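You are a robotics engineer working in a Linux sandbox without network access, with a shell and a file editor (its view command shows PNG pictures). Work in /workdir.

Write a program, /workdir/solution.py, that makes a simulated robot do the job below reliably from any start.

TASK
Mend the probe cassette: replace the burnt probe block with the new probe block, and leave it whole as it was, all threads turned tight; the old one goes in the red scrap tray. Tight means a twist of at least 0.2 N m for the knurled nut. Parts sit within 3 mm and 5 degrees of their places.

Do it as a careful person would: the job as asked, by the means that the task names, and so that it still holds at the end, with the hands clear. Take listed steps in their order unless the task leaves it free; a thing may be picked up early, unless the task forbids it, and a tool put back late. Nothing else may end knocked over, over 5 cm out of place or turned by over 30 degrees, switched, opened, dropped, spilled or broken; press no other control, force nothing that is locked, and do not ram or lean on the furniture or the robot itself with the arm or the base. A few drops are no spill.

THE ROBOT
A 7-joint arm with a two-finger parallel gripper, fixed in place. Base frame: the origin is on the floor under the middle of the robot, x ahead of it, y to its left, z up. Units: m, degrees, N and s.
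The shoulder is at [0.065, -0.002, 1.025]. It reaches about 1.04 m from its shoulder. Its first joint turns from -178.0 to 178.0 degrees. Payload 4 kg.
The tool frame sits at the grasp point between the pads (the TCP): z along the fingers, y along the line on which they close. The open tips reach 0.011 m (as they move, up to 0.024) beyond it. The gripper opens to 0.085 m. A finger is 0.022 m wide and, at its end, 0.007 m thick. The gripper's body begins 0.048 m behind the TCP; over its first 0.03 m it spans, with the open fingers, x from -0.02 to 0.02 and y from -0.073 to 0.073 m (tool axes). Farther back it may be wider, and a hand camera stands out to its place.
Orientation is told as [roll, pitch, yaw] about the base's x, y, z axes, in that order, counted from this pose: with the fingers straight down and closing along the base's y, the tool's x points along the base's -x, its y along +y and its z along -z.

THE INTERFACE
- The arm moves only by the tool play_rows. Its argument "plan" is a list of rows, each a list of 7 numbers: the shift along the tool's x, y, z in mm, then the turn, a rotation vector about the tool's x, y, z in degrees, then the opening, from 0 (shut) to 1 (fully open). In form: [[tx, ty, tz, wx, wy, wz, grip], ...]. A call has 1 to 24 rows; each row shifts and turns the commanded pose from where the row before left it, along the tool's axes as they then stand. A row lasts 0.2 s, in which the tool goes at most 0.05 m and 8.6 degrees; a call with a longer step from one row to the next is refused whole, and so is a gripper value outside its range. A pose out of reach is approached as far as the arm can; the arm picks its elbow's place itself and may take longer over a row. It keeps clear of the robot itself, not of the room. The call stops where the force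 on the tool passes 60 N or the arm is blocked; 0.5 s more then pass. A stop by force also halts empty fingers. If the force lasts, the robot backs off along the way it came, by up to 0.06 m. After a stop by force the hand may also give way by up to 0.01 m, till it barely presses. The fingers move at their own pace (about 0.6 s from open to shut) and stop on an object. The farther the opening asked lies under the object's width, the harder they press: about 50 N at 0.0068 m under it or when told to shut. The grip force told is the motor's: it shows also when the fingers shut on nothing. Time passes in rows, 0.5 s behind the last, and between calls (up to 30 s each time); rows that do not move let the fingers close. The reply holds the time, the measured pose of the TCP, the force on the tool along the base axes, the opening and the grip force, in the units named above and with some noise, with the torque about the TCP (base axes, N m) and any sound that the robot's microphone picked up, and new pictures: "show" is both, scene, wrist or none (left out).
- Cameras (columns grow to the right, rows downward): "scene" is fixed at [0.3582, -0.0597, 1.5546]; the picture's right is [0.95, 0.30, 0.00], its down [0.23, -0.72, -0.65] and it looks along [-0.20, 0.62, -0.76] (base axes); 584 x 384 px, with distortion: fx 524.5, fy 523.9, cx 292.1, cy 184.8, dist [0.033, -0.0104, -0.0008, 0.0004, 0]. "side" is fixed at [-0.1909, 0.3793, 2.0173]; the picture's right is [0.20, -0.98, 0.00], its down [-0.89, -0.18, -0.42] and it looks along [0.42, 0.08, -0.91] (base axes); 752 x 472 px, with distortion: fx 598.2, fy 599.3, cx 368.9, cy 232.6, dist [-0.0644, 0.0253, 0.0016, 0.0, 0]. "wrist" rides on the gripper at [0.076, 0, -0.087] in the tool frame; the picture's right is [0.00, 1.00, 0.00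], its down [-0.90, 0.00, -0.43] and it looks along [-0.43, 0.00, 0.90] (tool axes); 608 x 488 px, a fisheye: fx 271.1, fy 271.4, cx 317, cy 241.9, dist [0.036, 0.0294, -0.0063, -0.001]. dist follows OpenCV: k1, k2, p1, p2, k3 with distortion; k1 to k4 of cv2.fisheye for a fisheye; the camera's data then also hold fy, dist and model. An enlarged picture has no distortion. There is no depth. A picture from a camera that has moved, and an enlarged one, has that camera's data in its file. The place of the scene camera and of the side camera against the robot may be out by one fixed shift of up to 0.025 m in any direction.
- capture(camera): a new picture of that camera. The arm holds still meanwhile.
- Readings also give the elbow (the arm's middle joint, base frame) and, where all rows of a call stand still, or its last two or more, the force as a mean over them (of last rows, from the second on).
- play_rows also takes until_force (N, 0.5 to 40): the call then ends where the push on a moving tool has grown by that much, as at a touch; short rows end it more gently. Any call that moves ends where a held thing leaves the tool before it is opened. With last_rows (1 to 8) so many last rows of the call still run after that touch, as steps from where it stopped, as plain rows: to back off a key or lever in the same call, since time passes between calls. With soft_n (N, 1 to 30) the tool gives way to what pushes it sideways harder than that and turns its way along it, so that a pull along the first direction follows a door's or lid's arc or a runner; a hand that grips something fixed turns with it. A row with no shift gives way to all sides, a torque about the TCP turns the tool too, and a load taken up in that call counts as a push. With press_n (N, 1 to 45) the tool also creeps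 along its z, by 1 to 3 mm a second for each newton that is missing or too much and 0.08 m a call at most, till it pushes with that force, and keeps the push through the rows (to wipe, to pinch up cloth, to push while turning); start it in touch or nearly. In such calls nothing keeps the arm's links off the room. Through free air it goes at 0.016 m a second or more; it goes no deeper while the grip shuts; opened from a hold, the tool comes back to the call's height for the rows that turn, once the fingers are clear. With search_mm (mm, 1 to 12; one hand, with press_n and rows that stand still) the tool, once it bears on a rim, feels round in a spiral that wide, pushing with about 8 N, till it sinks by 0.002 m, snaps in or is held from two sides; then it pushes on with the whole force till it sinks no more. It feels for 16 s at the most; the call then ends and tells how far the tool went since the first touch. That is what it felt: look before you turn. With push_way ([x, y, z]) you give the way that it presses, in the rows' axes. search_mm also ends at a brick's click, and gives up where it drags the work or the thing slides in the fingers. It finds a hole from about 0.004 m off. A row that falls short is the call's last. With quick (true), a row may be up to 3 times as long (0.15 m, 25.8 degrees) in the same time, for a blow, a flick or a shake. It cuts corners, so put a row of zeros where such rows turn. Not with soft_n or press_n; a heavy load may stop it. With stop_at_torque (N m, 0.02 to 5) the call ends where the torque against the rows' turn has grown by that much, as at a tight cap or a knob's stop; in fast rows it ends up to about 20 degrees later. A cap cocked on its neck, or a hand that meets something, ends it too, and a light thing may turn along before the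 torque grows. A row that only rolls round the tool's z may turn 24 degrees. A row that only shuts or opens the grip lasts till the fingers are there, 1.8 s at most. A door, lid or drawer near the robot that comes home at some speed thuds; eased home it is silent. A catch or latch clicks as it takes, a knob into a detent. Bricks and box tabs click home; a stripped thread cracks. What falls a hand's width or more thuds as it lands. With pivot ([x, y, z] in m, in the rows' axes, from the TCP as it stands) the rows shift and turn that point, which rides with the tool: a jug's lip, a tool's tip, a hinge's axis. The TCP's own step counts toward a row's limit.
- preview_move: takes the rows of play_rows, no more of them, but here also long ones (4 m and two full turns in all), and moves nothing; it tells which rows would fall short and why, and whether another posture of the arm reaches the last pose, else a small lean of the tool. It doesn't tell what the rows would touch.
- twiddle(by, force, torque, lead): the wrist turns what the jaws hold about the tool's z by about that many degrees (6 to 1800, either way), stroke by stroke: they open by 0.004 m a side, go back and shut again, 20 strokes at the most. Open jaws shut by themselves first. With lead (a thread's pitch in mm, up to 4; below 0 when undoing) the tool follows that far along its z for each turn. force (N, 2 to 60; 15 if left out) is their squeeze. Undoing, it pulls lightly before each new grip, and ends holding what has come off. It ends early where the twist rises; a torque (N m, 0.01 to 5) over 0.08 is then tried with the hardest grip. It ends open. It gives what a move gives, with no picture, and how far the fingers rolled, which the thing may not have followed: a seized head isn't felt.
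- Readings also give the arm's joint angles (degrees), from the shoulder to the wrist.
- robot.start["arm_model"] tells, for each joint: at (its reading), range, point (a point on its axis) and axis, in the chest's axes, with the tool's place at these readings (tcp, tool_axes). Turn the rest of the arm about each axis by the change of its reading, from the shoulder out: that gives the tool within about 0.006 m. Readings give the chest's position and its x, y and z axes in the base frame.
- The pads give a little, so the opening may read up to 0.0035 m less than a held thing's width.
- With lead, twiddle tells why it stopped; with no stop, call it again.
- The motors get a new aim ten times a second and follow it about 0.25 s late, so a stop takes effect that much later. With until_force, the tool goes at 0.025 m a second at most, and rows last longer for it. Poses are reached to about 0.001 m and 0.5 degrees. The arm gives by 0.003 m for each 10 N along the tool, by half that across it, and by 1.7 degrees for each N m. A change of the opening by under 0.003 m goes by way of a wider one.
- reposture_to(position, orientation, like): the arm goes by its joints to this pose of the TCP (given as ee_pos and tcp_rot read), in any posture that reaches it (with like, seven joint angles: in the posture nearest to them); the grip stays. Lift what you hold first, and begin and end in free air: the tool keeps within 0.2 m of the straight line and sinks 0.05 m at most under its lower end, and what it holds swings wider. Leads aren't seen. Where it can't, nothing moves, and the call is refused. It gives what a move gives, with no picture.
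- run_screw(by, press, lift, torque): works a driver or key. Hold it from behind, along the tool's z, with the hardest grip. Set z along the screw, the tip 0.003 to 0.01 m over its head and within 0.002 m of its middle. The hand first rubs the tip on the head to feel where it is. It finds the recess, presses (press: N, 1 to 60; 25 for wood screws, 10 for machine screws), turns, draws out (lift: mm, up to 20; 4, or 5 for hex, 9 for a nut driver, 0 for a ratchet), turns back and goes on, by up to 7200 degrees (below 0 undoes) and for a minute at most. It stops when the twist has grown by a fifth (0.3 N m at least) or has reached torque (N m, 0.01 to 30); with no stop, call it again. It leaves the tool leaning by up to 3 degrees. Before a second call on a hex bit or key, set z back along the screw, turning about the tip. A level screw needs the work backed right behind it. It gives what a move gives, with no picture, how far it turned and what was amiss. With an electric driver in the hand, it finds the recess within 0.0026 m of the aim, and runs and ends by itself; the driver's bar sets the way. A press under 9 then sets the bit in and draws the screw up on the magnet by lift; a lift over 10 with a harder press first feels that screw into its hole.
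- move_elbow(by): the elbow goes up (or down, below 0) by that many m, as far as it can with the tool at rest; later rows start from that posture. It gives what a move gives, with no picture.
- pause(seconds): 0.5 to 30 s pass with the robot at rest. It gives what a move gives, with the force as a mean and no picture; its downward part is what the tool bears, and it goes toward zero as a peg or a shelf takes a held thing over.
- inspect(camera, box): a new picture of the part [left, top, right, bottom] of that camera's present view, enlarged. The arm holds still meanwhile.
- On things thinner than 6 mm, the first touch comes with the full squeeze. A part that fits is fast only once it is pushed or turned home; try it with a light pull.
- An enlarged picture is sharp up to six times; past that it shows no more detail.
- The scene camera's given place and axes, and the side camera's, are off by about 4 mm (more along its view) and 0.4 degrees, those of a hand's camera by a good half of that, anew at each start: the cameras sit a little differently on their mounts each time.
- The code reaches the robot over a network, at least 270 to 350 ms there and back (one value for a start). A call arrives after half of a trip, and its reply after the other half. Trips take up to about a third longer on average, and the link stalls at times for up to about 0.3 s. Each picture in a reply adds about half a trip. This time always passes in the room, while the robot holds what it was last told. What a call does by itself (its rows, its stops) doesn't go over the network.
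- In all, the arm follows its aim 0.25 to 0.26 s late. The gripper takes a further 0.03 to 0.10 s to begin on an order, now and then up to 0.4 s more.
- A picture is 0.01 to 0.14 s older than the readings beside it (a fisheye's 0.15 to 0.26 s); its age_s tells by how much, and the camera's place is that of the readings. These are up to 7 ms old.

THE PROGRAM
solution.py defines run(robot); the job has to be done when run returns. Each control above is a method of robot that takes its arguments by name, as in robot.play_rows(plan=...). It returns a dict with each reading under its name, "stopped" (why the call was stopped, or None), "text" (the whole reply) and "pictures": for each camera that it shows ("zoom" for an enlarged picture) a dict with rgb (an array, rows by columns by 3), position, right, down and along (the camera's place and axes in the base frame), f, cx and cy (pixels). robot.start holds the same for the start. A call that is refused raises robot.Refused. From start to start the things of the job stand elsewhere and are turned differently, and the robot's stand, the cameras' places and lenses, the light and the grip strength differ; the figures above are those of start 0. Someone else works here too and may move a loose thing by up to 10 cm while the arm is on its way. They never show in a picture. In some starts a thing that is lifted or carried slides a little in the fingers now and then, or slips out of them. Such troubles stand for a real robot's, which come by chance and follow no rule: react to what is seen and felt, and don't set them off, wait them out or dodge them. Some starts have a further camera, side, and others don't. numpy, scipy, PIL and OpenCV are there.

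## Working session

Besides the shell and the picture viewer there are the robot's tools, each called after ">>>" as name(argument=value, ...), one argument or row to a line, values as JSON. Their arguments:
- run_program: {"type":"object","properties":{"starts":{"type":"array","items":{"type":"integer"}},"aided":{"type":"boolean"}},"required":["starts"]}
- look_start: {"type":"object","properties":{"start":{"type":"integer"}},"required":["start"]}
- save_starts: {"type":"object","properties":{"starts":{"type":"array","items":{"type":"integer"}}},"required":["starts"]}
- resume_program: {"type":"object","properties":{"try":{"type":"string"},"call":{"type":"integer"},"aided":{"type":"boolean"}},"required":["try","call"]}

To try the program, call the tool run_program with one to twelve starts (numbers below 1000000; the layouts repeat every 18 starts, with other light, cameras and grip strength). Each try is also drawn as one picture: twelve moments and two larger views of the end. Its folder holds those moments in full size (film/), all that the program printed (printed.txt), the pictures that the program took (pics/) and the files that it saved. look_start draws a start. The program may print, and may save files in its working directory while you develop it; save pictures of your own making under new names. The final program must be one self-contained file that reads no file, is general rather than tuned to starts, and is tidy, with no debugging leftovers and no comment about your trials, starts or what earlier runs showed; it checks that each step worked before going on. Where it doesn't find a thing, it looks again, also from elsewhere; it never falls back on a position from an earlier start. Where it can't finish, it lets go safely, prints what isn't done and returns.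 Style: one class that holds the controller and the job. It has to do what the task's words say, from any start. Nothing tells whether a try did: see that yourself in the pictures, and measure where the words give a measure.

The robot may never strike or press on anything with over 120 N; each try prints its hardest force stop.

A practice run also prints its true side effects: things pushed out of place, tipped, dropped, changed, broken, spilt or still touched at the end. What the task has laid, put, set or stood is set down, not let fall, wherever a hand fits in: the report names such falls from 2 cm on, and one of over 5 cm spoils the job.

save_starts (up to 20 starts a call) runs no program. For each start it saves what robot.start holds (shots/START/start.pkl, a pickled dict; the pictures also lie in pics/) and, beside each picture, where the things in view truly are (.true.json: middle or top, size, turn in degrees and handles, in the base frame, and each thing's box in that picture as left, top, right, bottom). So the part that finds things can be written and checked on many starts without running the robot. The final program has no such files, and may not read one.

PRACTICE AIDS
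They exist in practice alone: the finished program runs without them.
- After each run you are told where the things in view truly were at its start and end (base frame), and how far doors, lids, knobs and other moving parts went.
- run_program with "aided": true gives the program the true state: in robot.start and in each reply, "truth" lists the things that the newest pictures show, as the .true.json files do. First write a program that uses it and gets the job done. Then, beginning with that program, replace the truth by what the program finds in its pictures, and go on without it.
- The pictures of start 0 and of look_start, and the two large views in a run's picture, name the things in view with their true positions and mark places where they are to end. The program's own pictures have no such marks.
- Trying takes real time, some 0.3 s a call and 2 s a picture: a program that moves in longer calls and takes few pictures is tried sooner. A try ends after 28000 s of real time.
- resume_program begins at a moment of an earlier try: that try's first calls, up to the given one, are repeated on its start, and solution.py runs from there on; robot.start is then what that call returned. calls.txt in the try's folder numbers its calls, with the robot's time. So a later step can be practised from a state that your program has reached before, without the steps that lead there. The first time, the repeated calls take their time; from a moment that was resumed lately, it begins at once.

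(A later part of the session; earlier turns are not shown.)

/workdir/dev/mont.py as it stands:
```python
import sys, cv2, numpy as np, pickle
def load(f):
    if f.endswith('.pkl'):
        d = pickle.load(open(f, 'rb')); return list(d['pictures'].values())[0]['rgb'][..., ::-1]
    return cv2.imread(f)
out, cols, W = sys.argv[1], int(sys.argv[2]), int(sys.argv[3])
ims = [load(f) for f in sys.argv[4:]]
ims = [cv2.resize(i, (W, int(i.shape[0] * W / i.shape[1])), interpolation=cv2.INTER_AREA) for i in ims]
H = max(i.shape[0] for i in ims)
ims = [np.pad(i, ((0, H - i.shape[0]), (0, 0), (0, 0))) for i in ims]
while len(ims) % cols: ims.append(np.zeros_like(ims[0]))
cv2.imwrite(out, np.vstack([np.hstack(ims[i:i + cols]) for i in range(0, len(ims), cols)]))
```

>>> run_program(
  starts=[0,3,4,5,7,8,9,10,11,12,13,16],
  aided=true,
)

```text
start 0: the program ran to its end; ended at 191 s after 80 calls; force stops 0; side effects: probe nut is still touched; picture: runs/016_start0/film.png
truly, at the start (base frame, m): probe block middle [0.206, 0.554, 0.775], turned -45.0 degrees; probe block middle [0.257, 0.503, 0.775], turned -45.0 degrees; new probe block middle [0.105, 0.618, 0.761], turned 115.0 degrees; retainer plate middle [0.232, 0.529, 0.782], turned -45.0 degrees; guide plate middle [0.232, 0.529, 0.793], turned -45.0 degrees; knurled nut middle [0.18, 0.581, 0.799], turned -45.0 degrees; knurled nut middle [0.284, 0.477, 0.799], turned -45.0 degrees; burnt probe block middle [0.232, 0.529, 0.775], turned -45.0 degrees; red scrap tray top [0.444, 0.444, 0.744], turned -45.0 degrees
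truly, at the end (base frame, m): 
Traceback (most recent call last):
  File "solution.py", line 1465, in run
    try: _run(_Robot(robot))
         ~~~~^^^^^^^^^^^^^^^
  File "solution.py", line 1378, in run
    Mender(robot).work()
    ~~~~~~~~~~~~~~~~~~^^
  File "solution.py", line 1512, in _experiment
    self.go(self.viewpoint(target, depth, self.home(flat(target)) + turn))
    ~~~~~~~^^^^^^^^^^^^^^^^^^^^^^^^^^^^^^^^^^^^^^^^^^^^^^^^^^^^^^^^^^^^^^^
  File "solution.py", line 795, in go
    self.note(self.robot.reposture_to(position=raised(goal, 0.03)[:3, 3].tolist(), orientation=rotation.tolist()))
              ~~~~~~~~~~~~~~~~~~~~~~~^^^^^^^^^^^^^^^^^^^^^^^^^^^^^^^^^^^^^^^^^^^^^^^^^^^^^^^^^^^^^^^^^^^^^^^^^^^^
  File "solution.py", line 1458, in g
    _S.calls += 1; r = f(**k)
                       ~^^^^^
Refused: it found no way there; nothing moved

start 3: the program ran to its end; ended at 507 s after 236 calls; force stops 0; side effects: none; picture: runs/016_start3/film.png
truly, at the start (base frame, m): probe block middle [0.348, 0.554, 0.775], turned -45.0 degrees; probe block middle [0.399, 0.503, 0.775], turned -45.0 degrees; new probe block middle [0.355, 0.773, 0.761], turned 143.0 degrees; retainer plate middle [0.373, 0.529, 0.782], turned -45.0 degrees; guide plate middle [0.373, 0.529, 0.793], turned -45.0 degrees; knurled nut middle [0.321, 0.581, 0.799], turned -45.0 degrees; knurled nut middle [0.426, 0.477, 0.799], turned -45.0 degrees; burnt probe block middle [0.373, 0.529, 0.775], turned -45.0 degrees; red scrap tray top [0.585, 0.444, 0.744], turned -45.0 degrees
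truly, at the end (base frame, m): probe block middle [0.348, 0.554, 0.775], turned -45.0 degrees; probe block middle [0.398, 0.503, 0.775], turned -45.0 degrees; new probe block middle [0.355, 0.773, 0.761], turned 143.0 degrees; retainer plate middle [0.338, 0.482, 0.755], turned -43.0 degrees; guide plate middle [0.322, 0.482, 0.747], turned -43.0 degrees; knurled nut middle [0.233, 0.618, 0.749], turned 177.0 degrees; knurled nut middle [0.484, 0.344, 0.749], turned -122.0 degrees; burnt probe block middle [0.552, 0.527, 0.75], turned 45.0 degrees; red scrap tray top [0.587, 0.443, 0.744], turned -46.0 degrees; scrap tray middle [0.587, 0.443, 0.752], turned -46.0 degrees; leaflet middle [0.598, 0.761, 0.873], turned -39.0 degrees
[ WARN:0@136.901] global loadsave.cpp:1063 imwrite_ Unsupported depth image for selected encoder is fallbacked to CV_8U.

start 4: the program ran to its end; ended at 543 s after 260 calls; force stops 0; side effects: none; picture: runs/016_start4/film.png
truly, at the start (base frame, m): probe block middle [0.313, 0.519, 0.775], turned -45.0 degrees; probe block middle [0.363, 0.468, 0.775], turned -45.0 degrees; new probe block middle [0.435, 0.642, 0.761], turned 75.0 degrees; retainer plate middle [0.338, 0.494, 0.782], turned -45.0 degrees; guide plate middle [0.338, 0.494, 0.793], turned -45.0 degrees; knurled nut middle [0.286, 0.546, 0.799], turned -45.0 degrees; knurled nut middle [0.39, 0.441, 0.799], turned -45.0 degrees; burnt probe block middle [0.338, 0.494, 0.775], turned -45.0 degrees; red scrap tray top [0.55, 0.409, 0.744], turned -45.0 degrees; scrap tray middle [0.55, 0.409, 0.752], turned -45.0 degrees
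truly, at the end (base frame, m): probe block middle [0.313, 0.519, 0.775], turned -45.0 degrees; probe block middle [0.363, 0.468, 0.775], turned -45.0 degrees; new probe block middle [0.435, 0.642, 0.761], turned 75.0 degrees; retainer plate middle [0.298, 0.439, 0.753], turned -44.0 degrees; guide plate middle [0.29, 0.443, 0.747], turned -44.0 degrees; knurled nut middle [0.153, 0.632, 0.749], turned -150.0 degrees; knurled nut middle [0.529, 0.308, 0.751], turned 63.0 degrees; burnt probe block middle [0.457, 0.549, 0.75], turned 147.0 degrees; red scrap tray top [0.55, 0.409, 0.744], turned -45.0 degrees; leaflet middle [0.581, 0.745, 0.873], turned -48.0 degrees; scrap tray middle [0.55, 0.409, 0.752], turned -45.0 degrees
[ WARN:0@145.713] global loadsave.cpp:1063 imwrite_ Unsupported depth image for selected encoder is fallbacked to CV_8U.

start 5: the program ran to its end; ended at 519 s after 246 calls; force stops 0; side effects: none; picture: runs/016_start5/film.png
truly, at the start (base frame, m): probe block middle [0.206, 0.554, 0.775], turned -45.0 degrees; probe block middle [0.257, 0.503, 0.775], turned -45.0 degrees; new probe block middle [0.243, 0.72, 0.761], turned -170.0 degrees; retainer plate middle [0.232, 0.529, 0.782], turned -45.0 degrees; guide plate middle [0.232, 0.529, 0.793], turned -45.0 degrees; knurled nut middle [0.18, 0.581, 0.799], turned -45.0 degrees; knurled nut middle [0.284, 0.477, 0.799], turned -45.0 degrees; burnt probe block middle [0.232, 0.529, 0.775], turned -45.0 degrees; red scrap tray top [0.444, 0.444, 0.744], turned -45.0 degrees
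truly, at the end (base frame, m): probe block middle [0.207, 0.554, 0.775], turned -45.0 degrees; probe block middle [0.258, 0.503, 0.775], turned -45.0 degrees; new probe block middle [0.243, 0.72, 0.761], turned -170.0 degrees; retainer plate middle [0.18, 0.478, 0.754], turned -47.0 degrees; guide plate middle [0.178, 0.476, 0.747], turned -45.0 degrees; knurled nut middle [0.111, 0.616, 0.749], turned -43.0 degrees; knurled nut middle [0.306, 0.438, 0.752], turned 168.0 degrees; burnt probe block middle [0.251, 0.653, 0.756], turned -23.0 degrees; red scrap tray top [0.444, 0.444, 0.744], turned -45.0 degrees; leaflet middle [0.438, 0.728, 0.873], turned -45.0 degrees; scrap tray middle [0.444, 0.444, 0.752], turned -45.0 degrees; thumb nut middle [-0.051, 0.942, 0.753], turned -45.0 degrees; thumb nut middle [0.013, 1.006, 0.753], turned -45.0 degrees
[ WARN:0@144.855] global loadsave.cpp:1063 imwrite_ Unsupported depth image for selected encoder is fallbacked to CV_8U.

start 7: the program ran to its end; ended at 512 s after 253 calls; force stops 0; side effects: none; picture: runs/016_start7/film.png
truly, at the start (base frame, m): probe block middle [0.348, 0.554, 0.775], turned -45.0 degrees; probe block middle [0.399, 0.503, 0.775], turned -45.0 degrees; new probe block middle [0.333, 0.481, 0.761], turned 141.0 degrees; retainer plate middle [0.373, 0.529, 0.782], turned -45.0 degrees; guide plate middle [0.373, 0.529, 0.793], turned -45.0 degrees; knurled nut middle [0.321, 0.581, 0.799], turned -45.0 degrees; knurled nut middle [0.426, 0.477, 0.799], turned -45.0 degrees; burnt probe block middle [0.373, 0.529, 0.775], turned -45.0 degrees; red scrap tray top [0.585, 0.444, 0.744], turned -45.0 degrees
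truly, at the end (base frame, m): probe block middle [0.348, 0.554, 0.775], turned -45.0 degrees; probe block middle [0.399, 0.504, 0.775], turned -45.0 degrees; new probe block middle [0.296, 0.421, 0.761], turned 155.0 degrees; retainer plate middle [0.315, 0.462, 0.751], turned -25.0 degrees; guide plate middle [0.276, 0.542, 0.756], turned -41.0 degrees; knurled nut middle [0.204, 0.683, 0.749], turned 148.0 degrees; knurled nut middle [0.546, 0.361, 0.749], turned -169.0 degrees; burnt probe block middle [0.363, 0.528, 0.775], turned -1.0 degrees; red scrap tray top [0.585, 0.444, 0.744], turned -45.0 degrees; leaflet middle [0.58, 0.724, 0.873], turned -51.0 degrees; scrap tray middle [0.585, 0.444, 0.752], turned -45.0 degrees
[ WARN:0@138.328] global loadsave.cpp:1063 imwrite_ Unsupported depth image for selected encoder is fallbacked to CV_8U.

start 8: the program ran to its end; ended at 492 s after 237 calls; force stops 0; side effects: probe nut on the floor; picture: runs/016_start8/film.png
truly, at the start (base frame, m): probe block middle [0.488, 0.296, 0.775], turned -90.0 degrees; probe block middle [0.488, 0.224, 0.775], turned -90.0 degrees; new probe block middle [0.443, 0.413, 0.761], turned -52.0 degrees; retainer plate middle [0.488, 0.26, 0.782], turned -90.0 degrees; guide plate middle [0.488, 0.26, 0.793], turned -90.0 degrees; knurled nut middle [0.488, 0.334, 0.799], turned -90.0 degrees; knurled nut middle [0.488, 0.186, 0.799], turned -90.0 degrees; burnt probe block middle [0.488, 0.26, 0.775], turned -90.0 degrees; red scrap tray top [0.578, 0.05, 0.744], turned -90.0 degrees
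truly, at the end (base frame, m): probe block middle [0.488, 0.296, 0.775], turned -90.0 degrees; probe block middle [0.488, 0.224, 0.775], turned -90.0 degrees; new probe block middle [0.443, 0.413, 0.761], turned -52.0 degrees; retainer plate middle [0.557, 0.256, 0.744], turned -89.0 degrees; guide plate middle [0.417, 0.264, 0.747], turned -89.0 degrees; knurled nut middle [0.04, 0.621, 0.011], turned -91.0 degrees; knurled nut middle [0.482, 0.124, 0.753], turned 164.0 degrees; burnt probe block middle [0.555, 0.138, 0.75], turned 68.0 degrees; red scrap tray top [0.578, 0.05, 0.744], turned -90.0 degrees; scrap tray middle [0.578, 0.05, 0.752], turned -90.0 degrees; leaflet middle [0.79, 0.266, 0.873], turned -97.0 degrees
[ WARN:0@130.907] global loadsave.cpp:1063 imwrite_ Unsupported depth image for selected encoder is fallbacked to CV_8U.

start 9: the program ran to its end; ended at 561 s after 262 calls; force stops 0; side effects: probe nut on the floor; picture: runs/016_start9/film.png
truly, at the start (base frame, m): probe block middle [0.348, 0.625, 0.775], turned -45.0 degrees; probe block middle [0.399, 0.574, 0.775], turned -45.0 degrees; new probe block middle [0.235, 0.549, 0.761], turned -95.0 degrees; retainer plate middle [0.373, 0.6, 0.782], turned -45.0 degrees; guide plate middle [0.373, 0.6, 0.793], turned -45.0 degrees; knurled nut middle [0.321, 0.652, 0.799], turned -45.0 degrees; knurled nut middle [0.426, 0.547, 0.799], turned -45.0 degrees; burnt probe block middle [0.373, 0.6, 0.775], turned -45.0 degrees; red scrap tray top [0.585, 0.515, 0.744], turned -45.0 degrees
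truly, at the end (base frame, m): probe block middle [0.348, 0.625, 0.775], turned -45.0 degrees; probe block middle [0.399, 0.574, 0.775], turned -45.0 degrees; new probe block middle [0.211, 0.542, 0.761], turned -73.0 degrees; retainer plate middle [0.343, 0.545, 0.761], turned -45.0 degrees; guide plate middle [0.336, 0.553, 0.755], turned -45.0 degrees; knurled nut middle [-0.294, 0.465, 0.013], turned 65.0 degrees; knurled nut middle [0.472, 0.482, 0.749], turned -65.0 degrees; burnt probe block middle [0.503, 0.703, 0.75], turned -154.0 degrees; red scrap tray top [0.585, 0.515, 0.744], turned -45.0 degrees; leaflet middle [0.581, 0.804, 0.873], turned -52.0 degrees; scrap tray middle [0.585, 0.515, 0.752], turned -45.0 degrees
[ WARN:0@144.221] global loadsave.cpp:1063 imwrite_ Unsupported depth image for selected encoder is fallbacked to CV_8U.

start 10: the program ran to its end; ended at 332 s after 137 calls; force stops 0; side effects: probe nut on the floor; picture: runs/016_start10/film.png
truly, at the start (base frame, m): probe block middle [0.206, 0.554, 0.775], turned -45.0 degrees; probe block middle [0.257, 0.503, 0.775], turned -45.0 degrees; new probe block middle [0.295, 0.646, 0.761], turned -165.0 degrees; retainer plate middle [0.232, 0.529, 0.782], turned -45.0 degrees; guide plate middle [0.232, 0.529, 0.793], turned -45.0 degrees; knurled nut middle [0.18, 0.581, 0.799], turned -45.0 degrees; knurled nut middle [0.284, 0.477, 0.799], turned -45.0 degrees; burnt probe block middle [0.232, 0.529, 0.775], turned -45.0 degrees; red scrap tray top [0.444, 0.444, 0.744], turned -45.0 degrees
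truly, at the end (base frame, m): probe block middle [0.206, 0.554, 0.775], turned -45.0 degrees; probe block middle [0.257, 0.503, 0.775], turned -45.0 degrees; new probe block middle [0.295, 0.646, 0.761], turned -165.0 degrees; retainer plate middle [0.232, 0.529, 0.782], turned -45.0 degrees; guide plate middle [0.232, 0.529, 0.793], turned -45.0 degrees; knurled nut middle [2.438, -1.889, 0.013], turned -67.0 degrees; knurled nut middle [0.312, 0.408, 0.749], turned 177.0 degrees; burnt probe block middle [0.232, 0.529, 0.775], turned -45.0 degrees; red scrap tray top [0.444, 0.444, 0.744], turned -45.0 degrees
[ WARN:0@131.852] global loadsave.cpp:1063 imwrite_ Unsupported depth image for selected encoder is fallbacked to CV_8U.
Traceback (most recent call last):
  File "solution.py", line 1465, in run
    try: _run(_Robot(robot))
         ~~~~^^^^^^^^^^^^^^^
  File "solution.py", line 1378, in run
    Mender(robot).work()
    ~~~~~~~~~~~~~~~~~~^^
  File "solution.py", line 1512, in _experiment
    self.go(self.viewpoint(target, depth, self.home(flat(target)) + turn))
    ~~~~~~~^^^^^^^^^^^^^^^^^^^^^^^^^^^^^^^^^^^^^^^^^^^^^^^^^^^^^^^^^^^^^^^
  File "solution.py", line 795, in go
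    self.note(self.robot.reposture_to(position=raised(goal, 0.03)[:3, 3].tolist(), orientation=rotation.tolist()))
              ~~~~~~~~~~~~~~~~~~~~~~~^^^^^^^^^^^^^^^^^^^^^^^^^^^^^^^^^^^^^^^^^^^^^^^^^^^^^^^^^^^^^^^^^^^^^^^^^^^^
  File "solution.py", line 1458, in g
    _S.calls += 1; r = f(**k)
                       ~^^^^^
Refused: it found no way there; nothing moved

start 11: the program ran to its end; ended at 482 s after 237 calls; force stops 0; side effects: none; picture: runs/016_start11/film.png
truly, at the start (base frame, m): probe block middle [0.488, 0.096, 0.775], turned -90.0 degrees; probe block middle [0.488, 0.024, 0.775], turned -90.0 degrees; new probe block middle [0.628, 0.099, 0.761], turned -76.0 degrees; retainer plate middle [0.488, 0.06, 0.782], turned -90.0 degrees; guide plate middle [0.488, 0.06, 0.793], turned -90.0 degrees; knurled nut middle [0.488, 0.134, 0.799], turned -90.0 degrees; knurled nut middle [0.488, -0.014, 0.799], turned -90.0 degrees; burnt probe block middle [0.488, 0.06, 0.775], turned -90.0 degrees; red scrap tray top [0.578, -0.15, 0.744], turned -90.0 degrees; power relay middle [0.568, -0.485, 0.757], turned -100.0 degrees; scrap tray middle [0.578, -0.15, 0.752], turned -90.0 degrees
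truly, at the end (base frame, m): probe block middle [0.488, 0.096, 0.775], turned -90.0 degrees; probe block middle [0.488, 0.024, 0.775], turned -90.0 degrees; new probe block middle [0.628, 0.099, 0.761], turned -76.0 degrees; retainer plate middle [0.561, 0.073, 0.744], turned -90.0 degrees; guide plate middle [0.415, 0.086, 0.747], turned -92.0 degrees; knurled nut middle [0.466, 0.218, 0.749], turned -159.0 degrees; knurled nut middle [0.473, -0.057, 0.751], turned 100.0 degrees; burnt probe block middle [0.674, -0.046, 0.75], turned 54.0 degrees; red scrap tray top [0.578, -0.151, 0.744], turned -90.0 degrees; leaflet middle [0.804, 0.061, 0.873], turned -96.0 degrees; scrap tray middle [0.578, -0.151, 0.752], turned -90.0 degrees
[ WARN:0@142.781] global loadsave.cpp:1063 imwrite_ Unsupported depth image for selected encoder is fallbacked to CV_8U.

start 12: the program ran to its end; ended at 518 s after 239 calls; force stops 0; side effects: none; picture: runs/016_start12/film.png
truly, at the start (base frame, m): probe block middle [0.419, 0.554, 0.775], turned -45.0 degrees; probe block middle [0.47, 0.503, 0.775], turned -45.0 degrees; new probe block middle [0.26, 0.614, 0.761], turned -36.0 degrees; retainer plate middle [0.444, 0.529, 0.782], turned -45.0 degrees; guide plate middle [0.444, 0.529, 0.793], turned -45.0 degrees; knurled nut middle [0.392, 0.581, 0.799], turned -45.0 degrees; knurled nut middle [0.496, 0.477, 0.799], turned -45.0 degrees; burnt probe block middle [0.444, 0.529, 0.775], turned -45.0 degrees; red scrap tray top [0.656, 0.444, 0.744], turned -45.0 degrees
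truly, at the end (base frame, m): probe block middle [0.419, 0.554, 0.775], turned -45.0 degrees; probe block middle [0.469, 0.503, 0.775], turned -45.0 degrees; new probe block middle [0.26, 0.614, 0.761], turned -36.0 degrees; retainer plate middle [0.405, 0.472, 0.759], turned -45.0 degrees; guide plate middle [0.409, 0.484, 0.756], turned -45.0 degrees; knurled nut middle [0.321, 0.497, 0.749], turned -25.0 degrees; knurled nut middle [0.502, 0.424, 0.751], turned -149.0 degrees; burnt probe block middle [0.617, 0.525, 0.75], turned -22.0 degrees; red scrap tray top [0.657, 0.443, 0.744], turned -45.0 degrees; scrap tray middle [0.657, 0.443, 0.752], turned -45.0 degrees; leaflet middle [0.634, 0.719, 0.873], turned -47.0 degrees
[ WARN:0@144.434] global loadsave.cpp:1063 imwrite_ Unsupported depth image for selected encoder is fallbacked to CV_8U.

start 13: the program ran to its end; ended at 509 s after 255 calls; force stops 0; side effects: none; picture: runs/016_start13/film.png
truly, at the start (base frame, m): probe block middle [0.488, 0.246, 0.775], turned -90.0 degrees; probe block middle [0.488, 0.174, 0.775], turned -90.0 degrees; new probe block middle [0.41, 0.466, 0.761], turned 13.0 degrees; retainer plate middle [0.488, 0.21, 0.782], turned -90.0 degrees; guide plate middle [0.488, 0.21, 0.793], turned -90.0 degrees; knurled nut middle [0.488, 0.284, 0.799], turned -90.0 degrees; knurled nut middle [0.488, 0.136, 0.799], turned -90.0 degrees; burnt probe block middle [0.488, 0.21, 0.775], turned -90.0 degrees; red scrap tray top [0.578, 0.0, 0.744], turned -90.0 degrees; scrap tray middle [0.578, 0.0, 0.752], turned -90.0 degrees
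truly, at the end (base frame, m): probe block middle [0.488, 0.246, 0.775], turned -90.0 degrees; probe block middle [0.487, 0.175, 0.775], turned -90.0 degrees; new probe block middle [0.41, 0.466, 0.761], turned 13.0 degrees; retainer plate middle [0.543, 0.214, 0.752], turned -90.0 degrees; guide plate middle [0.428, 0.216, 0.755], turned -92.0 degrees; knurled nut middle [0.472, 0.334, 0.753], turned 57.0 degrees; knurled nut middle [0.525, -0.18, 0.753], turned -73.0 degrees; burnt probe block middle [0.595, 0.095, 0.756], turned -55.0 degrees; red scrap tray top [0.578, -0.001, 0.744], turned -90.0 degrees; scrap tray middle [0.578, -0.001, 0.752], turned -90.0 degrees; leaflet middle [0.822, 0.21, 0.873], turned -98.0 degrees
[ WARN:0@138.434] global loadsave.cpp:1063 imwrite_ Unsupported depth image for selected encoder is fallbacked to CV_8U.

start 16: the program ran to its end; ended at 194 s after 81 calls; force stops 0; side effects: probe nut on the floor; picture: runs/016_start16/film.png
truly, at the start (base frame, m): probe block middle [0.313, 0.59, 0.775], turned -45.0 degrees; probe block middle [0.363, 0.539, 0.775], turned -45.0 degrees; new probe block middle [0.211, 0.762, 0.761], turned -50.0 degrees; retainer plate middle [0.338, 0.564, 0.782], turned -45.0 degrees; guide plate middle [0.338, 0.564, 0.793], turned -45.0 degrees; knurled nut middle [0.286, 0.617, 0.799], turned -45.0 degrees; knurled nut middle [0.39, 0.512, 0.799], turned -45.0 degrees; burnt probe block middle [0.338, 0.564, 0.775], turned -45.0 degrees; red scrap tray top [0.55, 0.479, 0.744], turned -45.0 degrees; scrap tray middle [0.55, 0.479, 0.752], turned -45.0 degrees
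truly, at the end (base frame, m): probe block middle [0.313, 0.59, 0.775], turned -45.0 degrees; probe block middle [0.363, 0.539, 0.775], turned -45.0 degrees; new probe block middle [0.211, 0.762, 0.761], turned -50.0 degrees; retainer plate middle [0.338, 0.564, 0.782], turned -45.0 degrees; guide plate middle [0.338, 0.564, 0.793], turned -45.0 degrees; knurled nut middle [0.286, 0.617, 0.799], turned -45.0 degrees; knurled nut middle [1.199, -0.514, 0.011], turned -71.0 degrees; burnt probe block middle [0.338, 0.564, 0.775], turned -45.0 degrees; red scrap tray top [0.55, 0.479, 0.744], turned -45.0 degrees; fuse stand middle [1.19, -0.182, 0.749], turned -45.0 degrees; relay unit middle [1.042, 0.052, 0.758], turned -45.0 degrees; small parts tray middle [1.247, -0.125, 0.746], turned -45.0 degrees
Traceback (most recent call last):
  File "solution.py", line 1465, in run
    try: _run(_Robot(robot))
         ~~~~^^^^^^^^^^^^^^^
  File "solution.py", line 1378, in run
    Mender(robot).work()
    ~~~~~~~~~~~~~~~~~~^^
  File "solution.py", line 1512, in _experiment
    self.go(self.viewpoint(target, depth, self.home(flat(target)) + turn))
    ~~~~~~~^^^^^^^^^^^^^^^^^^^^^^^^^^^^^^^^^^^^^^^^^^^^^^^^^^^^^^^^^^^^^^^
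  File "solution.py", line 795, in go
    self.note(self.robot.reposture_to(position=raised(goal, 0.03)[:3, 3].tolist(), orientation=rotation.tolist()))
              ~~~~~~~~~~~~~~~~~~~~~~~^^^^^^^^^^^^^^^^^^^^^^^^^^^^^^^^^^^^^^^^^^^^^^^^^^^^^^^^^^^^^^^^^^^^^^^^^^^^
  File "solution.py", line 1458, in g
    _S.calls += 1; r = f(**k)
                       ~^^^^^
Refused: it found no way there; nothing moved
```

```bash
cd /workdir/runs; for n in "knurled" guide retainer burnt; do grep -H "DROP" 016_*/log.txt | grep "$n" | sed 's/016_//; s/.log.txt: *[0-9.]* #[0-9]* DROP//' ; done; grep -H "EXP stop" 016_*/log.txt; tail -5 016_start0/log.txt | cut -c1-250
```

```text
start10 0 knurled nut from [-102.   29.   55.] to [-142.   30.    9.] tilt 180 yaw 42
start11 0 knurled nut from [-115.   14.   50.] to [-117.   15.   11.] tilt 17 yaw 10
start11 1 knurled nut from [107.  -3.  50.] to [158.  22.   9.] tilt 180 yaw -69
start12 0 knurled nut from [-97.  12.  65.] to [-115.   33.   11.] tilt 47 yaw 76
start12 1 knurled nut from [75. 20. 68.] to [74. 21. 59.] tilt 0 yaw -18
start13 0 knurled nut from [-98.   4.  66.] to [-390.  -37.   13.] tilt 90 yaw 17
start13 1 knurled nut from [111.   2.  51.] to [124.  16.  13.] tilt 90 yaw -33
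start3 0 knurled nut from [-83.   2.  69.] to [-209.   53.    9.] tilt 180 yaw -77
start3 1 knurled nut from [92. 22. 63.] to [162.  36.   9.] tilt 180 yaw 42
start4 0 knurled nut from [-99.   8.  60.] to [-266.   -3.   11.] tilt 47 yaw -72
start4 1 knurled nut from [94. 12. 62.] to [229.  32.   9.] tilt 180 yaw 75
start5 0 knurled nut from [-111.    7.   39.] to [-117.   11.   12.] tilt 59 yaw 33
start5 1 knurled nut from [95. 21. 57.] to [97. 26. 23.] tilt 0 yaw 2
start7 0 knurled nut from [-94.   6.  66.] to [-241.   -3.    9.] tilt 180 yaw 56
start7 1 knurled nut from [88. 15. 67.] to [229.  11.   9.] tilt 180 yaw 13
start8 0 knurled nut from [-119.   12.   17.] to [-136.    6.   13.] tilt 90 yaw 74
start8 1 knurled nut from [84. -3. 68.] to [ 362.  447. -729.] tilt 47 yaw -1
start9 0 knurled nut from [-113.   12.   22.] to [-153.   13.    9.] tilt 180 yaw -20
start9 1 knurled nut from [62. 18. 69.] to [61. 20. 59.] tilt 0 yaw 41
start11 2 guide plate from [32. 20. 69.] to [26. 73.  7.] tilt 180 yaw -2
start12 2 guide plate from [ 0. 39. 65.] to [-7. 56. 16.] tilt 20 yaw 0
start13 2 guide plate from [ 8. 24. 68.] to [ 6. 60. 15.] tilt 17 yaw -2
start3 2 guide plate from [-0. 11. 69.] to [ 3. 70.  7.] tilt 0 yaw 2
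start4 2 guide plate from [-1. 68. 41.] to [-2. 70.  7.] tilt 0 yaw 1
start5 2 guide plate from [ 0. 75. 21.] to [ 0. 74.  7.] tilt 0 yaw 0
start7 2 guide plate from [58. 53. 53.] to [67. 55. 31.] tilt 16 yaw 5
start8 2 guide plate from [ 1.  6. 68.] to [ 4. 71.  7.] tilt 0 yaw 1
start9 2 guide plate from [-13.  33.  68.] to [-7. 55. 16.] tilt 21 yaw 0
start11 3 retainer plate from [11. -6. 68.] to [ 13. -73.   4.] tilt 180 yaw 0
start12 3 retainer plate from [-12.  61.  66.] to [-13.  68.  19.] tilt 2 yaw 0
start13 3 retainer plate from [  3. -52.  56.] to [  4. -55.  12.] tilt 22 yaw 0
start3 3 retainer plate from [-7. 51. 64.] to [-8. 58. 15.] tilt 19 yaw 2
start4 3 retainer plate from [-9. 66. 64.] to [-10.  67.  13.] tilt 15 yaw 0
start5 3 retainer plate from [ 0. 52. 67.] to [ 0. 73. 14.] tilt 15 yaw -2
start7 3 retainer plate from [-9. 72. 64.] to [-5. 74. 53.] tilt 4 yaw -1
start8 3 retainer plate from [ -4. -71.  18.] to [ -4. -69.   4.] tilt 0 yaw 1
start9 3 retainer plate from [-17.  44.  65.] to [-17.  60.  21.] tilt 33 yaw 0
start11 4 burnt probe block from [-48. -20.  61.] to [-107. -186.   10.] tilt 90 yaw -36
start12 4 burnt probe block from [-41. -18.  61.] to [-125. -120.   10.] tilt 90 yaw 23
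start13 4 burnt probe block from [-50. -21.  63.] to [-115. -107.   16.] tilt 90 yaw 35
start3 4 burnt probe block from [-40. -17.  62.] to [-129. -125.   10.] tilt 90 yaw 90
start4 4 burnt probe block from [-59. -26.  62.] to [ -46. -124.   10.] tilt 90 yaw 12
start5 4 burnt probe block from [-23. -10.  61.] to [  74. -101.   16.] tilt 90 yaw 22
start7 4 burnt probe block from [-6. -3. 46.] to [ 7.  8. 35.] tilt 66 yaw 44
start8 4 burnt probe block from [-45. -19.  61.] to [-122.  -67.   10.] tilt 90 yaw -22
start9 4 burnt probe block from [-39. -12.  60.] to [ -19. -165.   10.] tilt 90 yaw 71
Refused: it found no way there; nothing moved

  190.2 #80 END real 144
```

```bash
cd /workdir/runs; python ../dev/mont.py /tmp/m.png 4 400 016_start11/drop_0_90.jpg 016_start5/drop_0_90.jpg 016_start12/drop_0_-90.jpg 016_start13/drop_1_90.jpg 016_start5/drop_1_90.jpg 016_start11/drop_2_90.jpg 016_start9/drop_2_90.jpg 016_start7/drop_4_90.jpg 016_start13/drop_3_90.jpg 016_start11/drop_3_90.jpg 016_start4/drop_0_90.jpg 016_start12/drop_4_90.jpg
```

```text
(no output)
```

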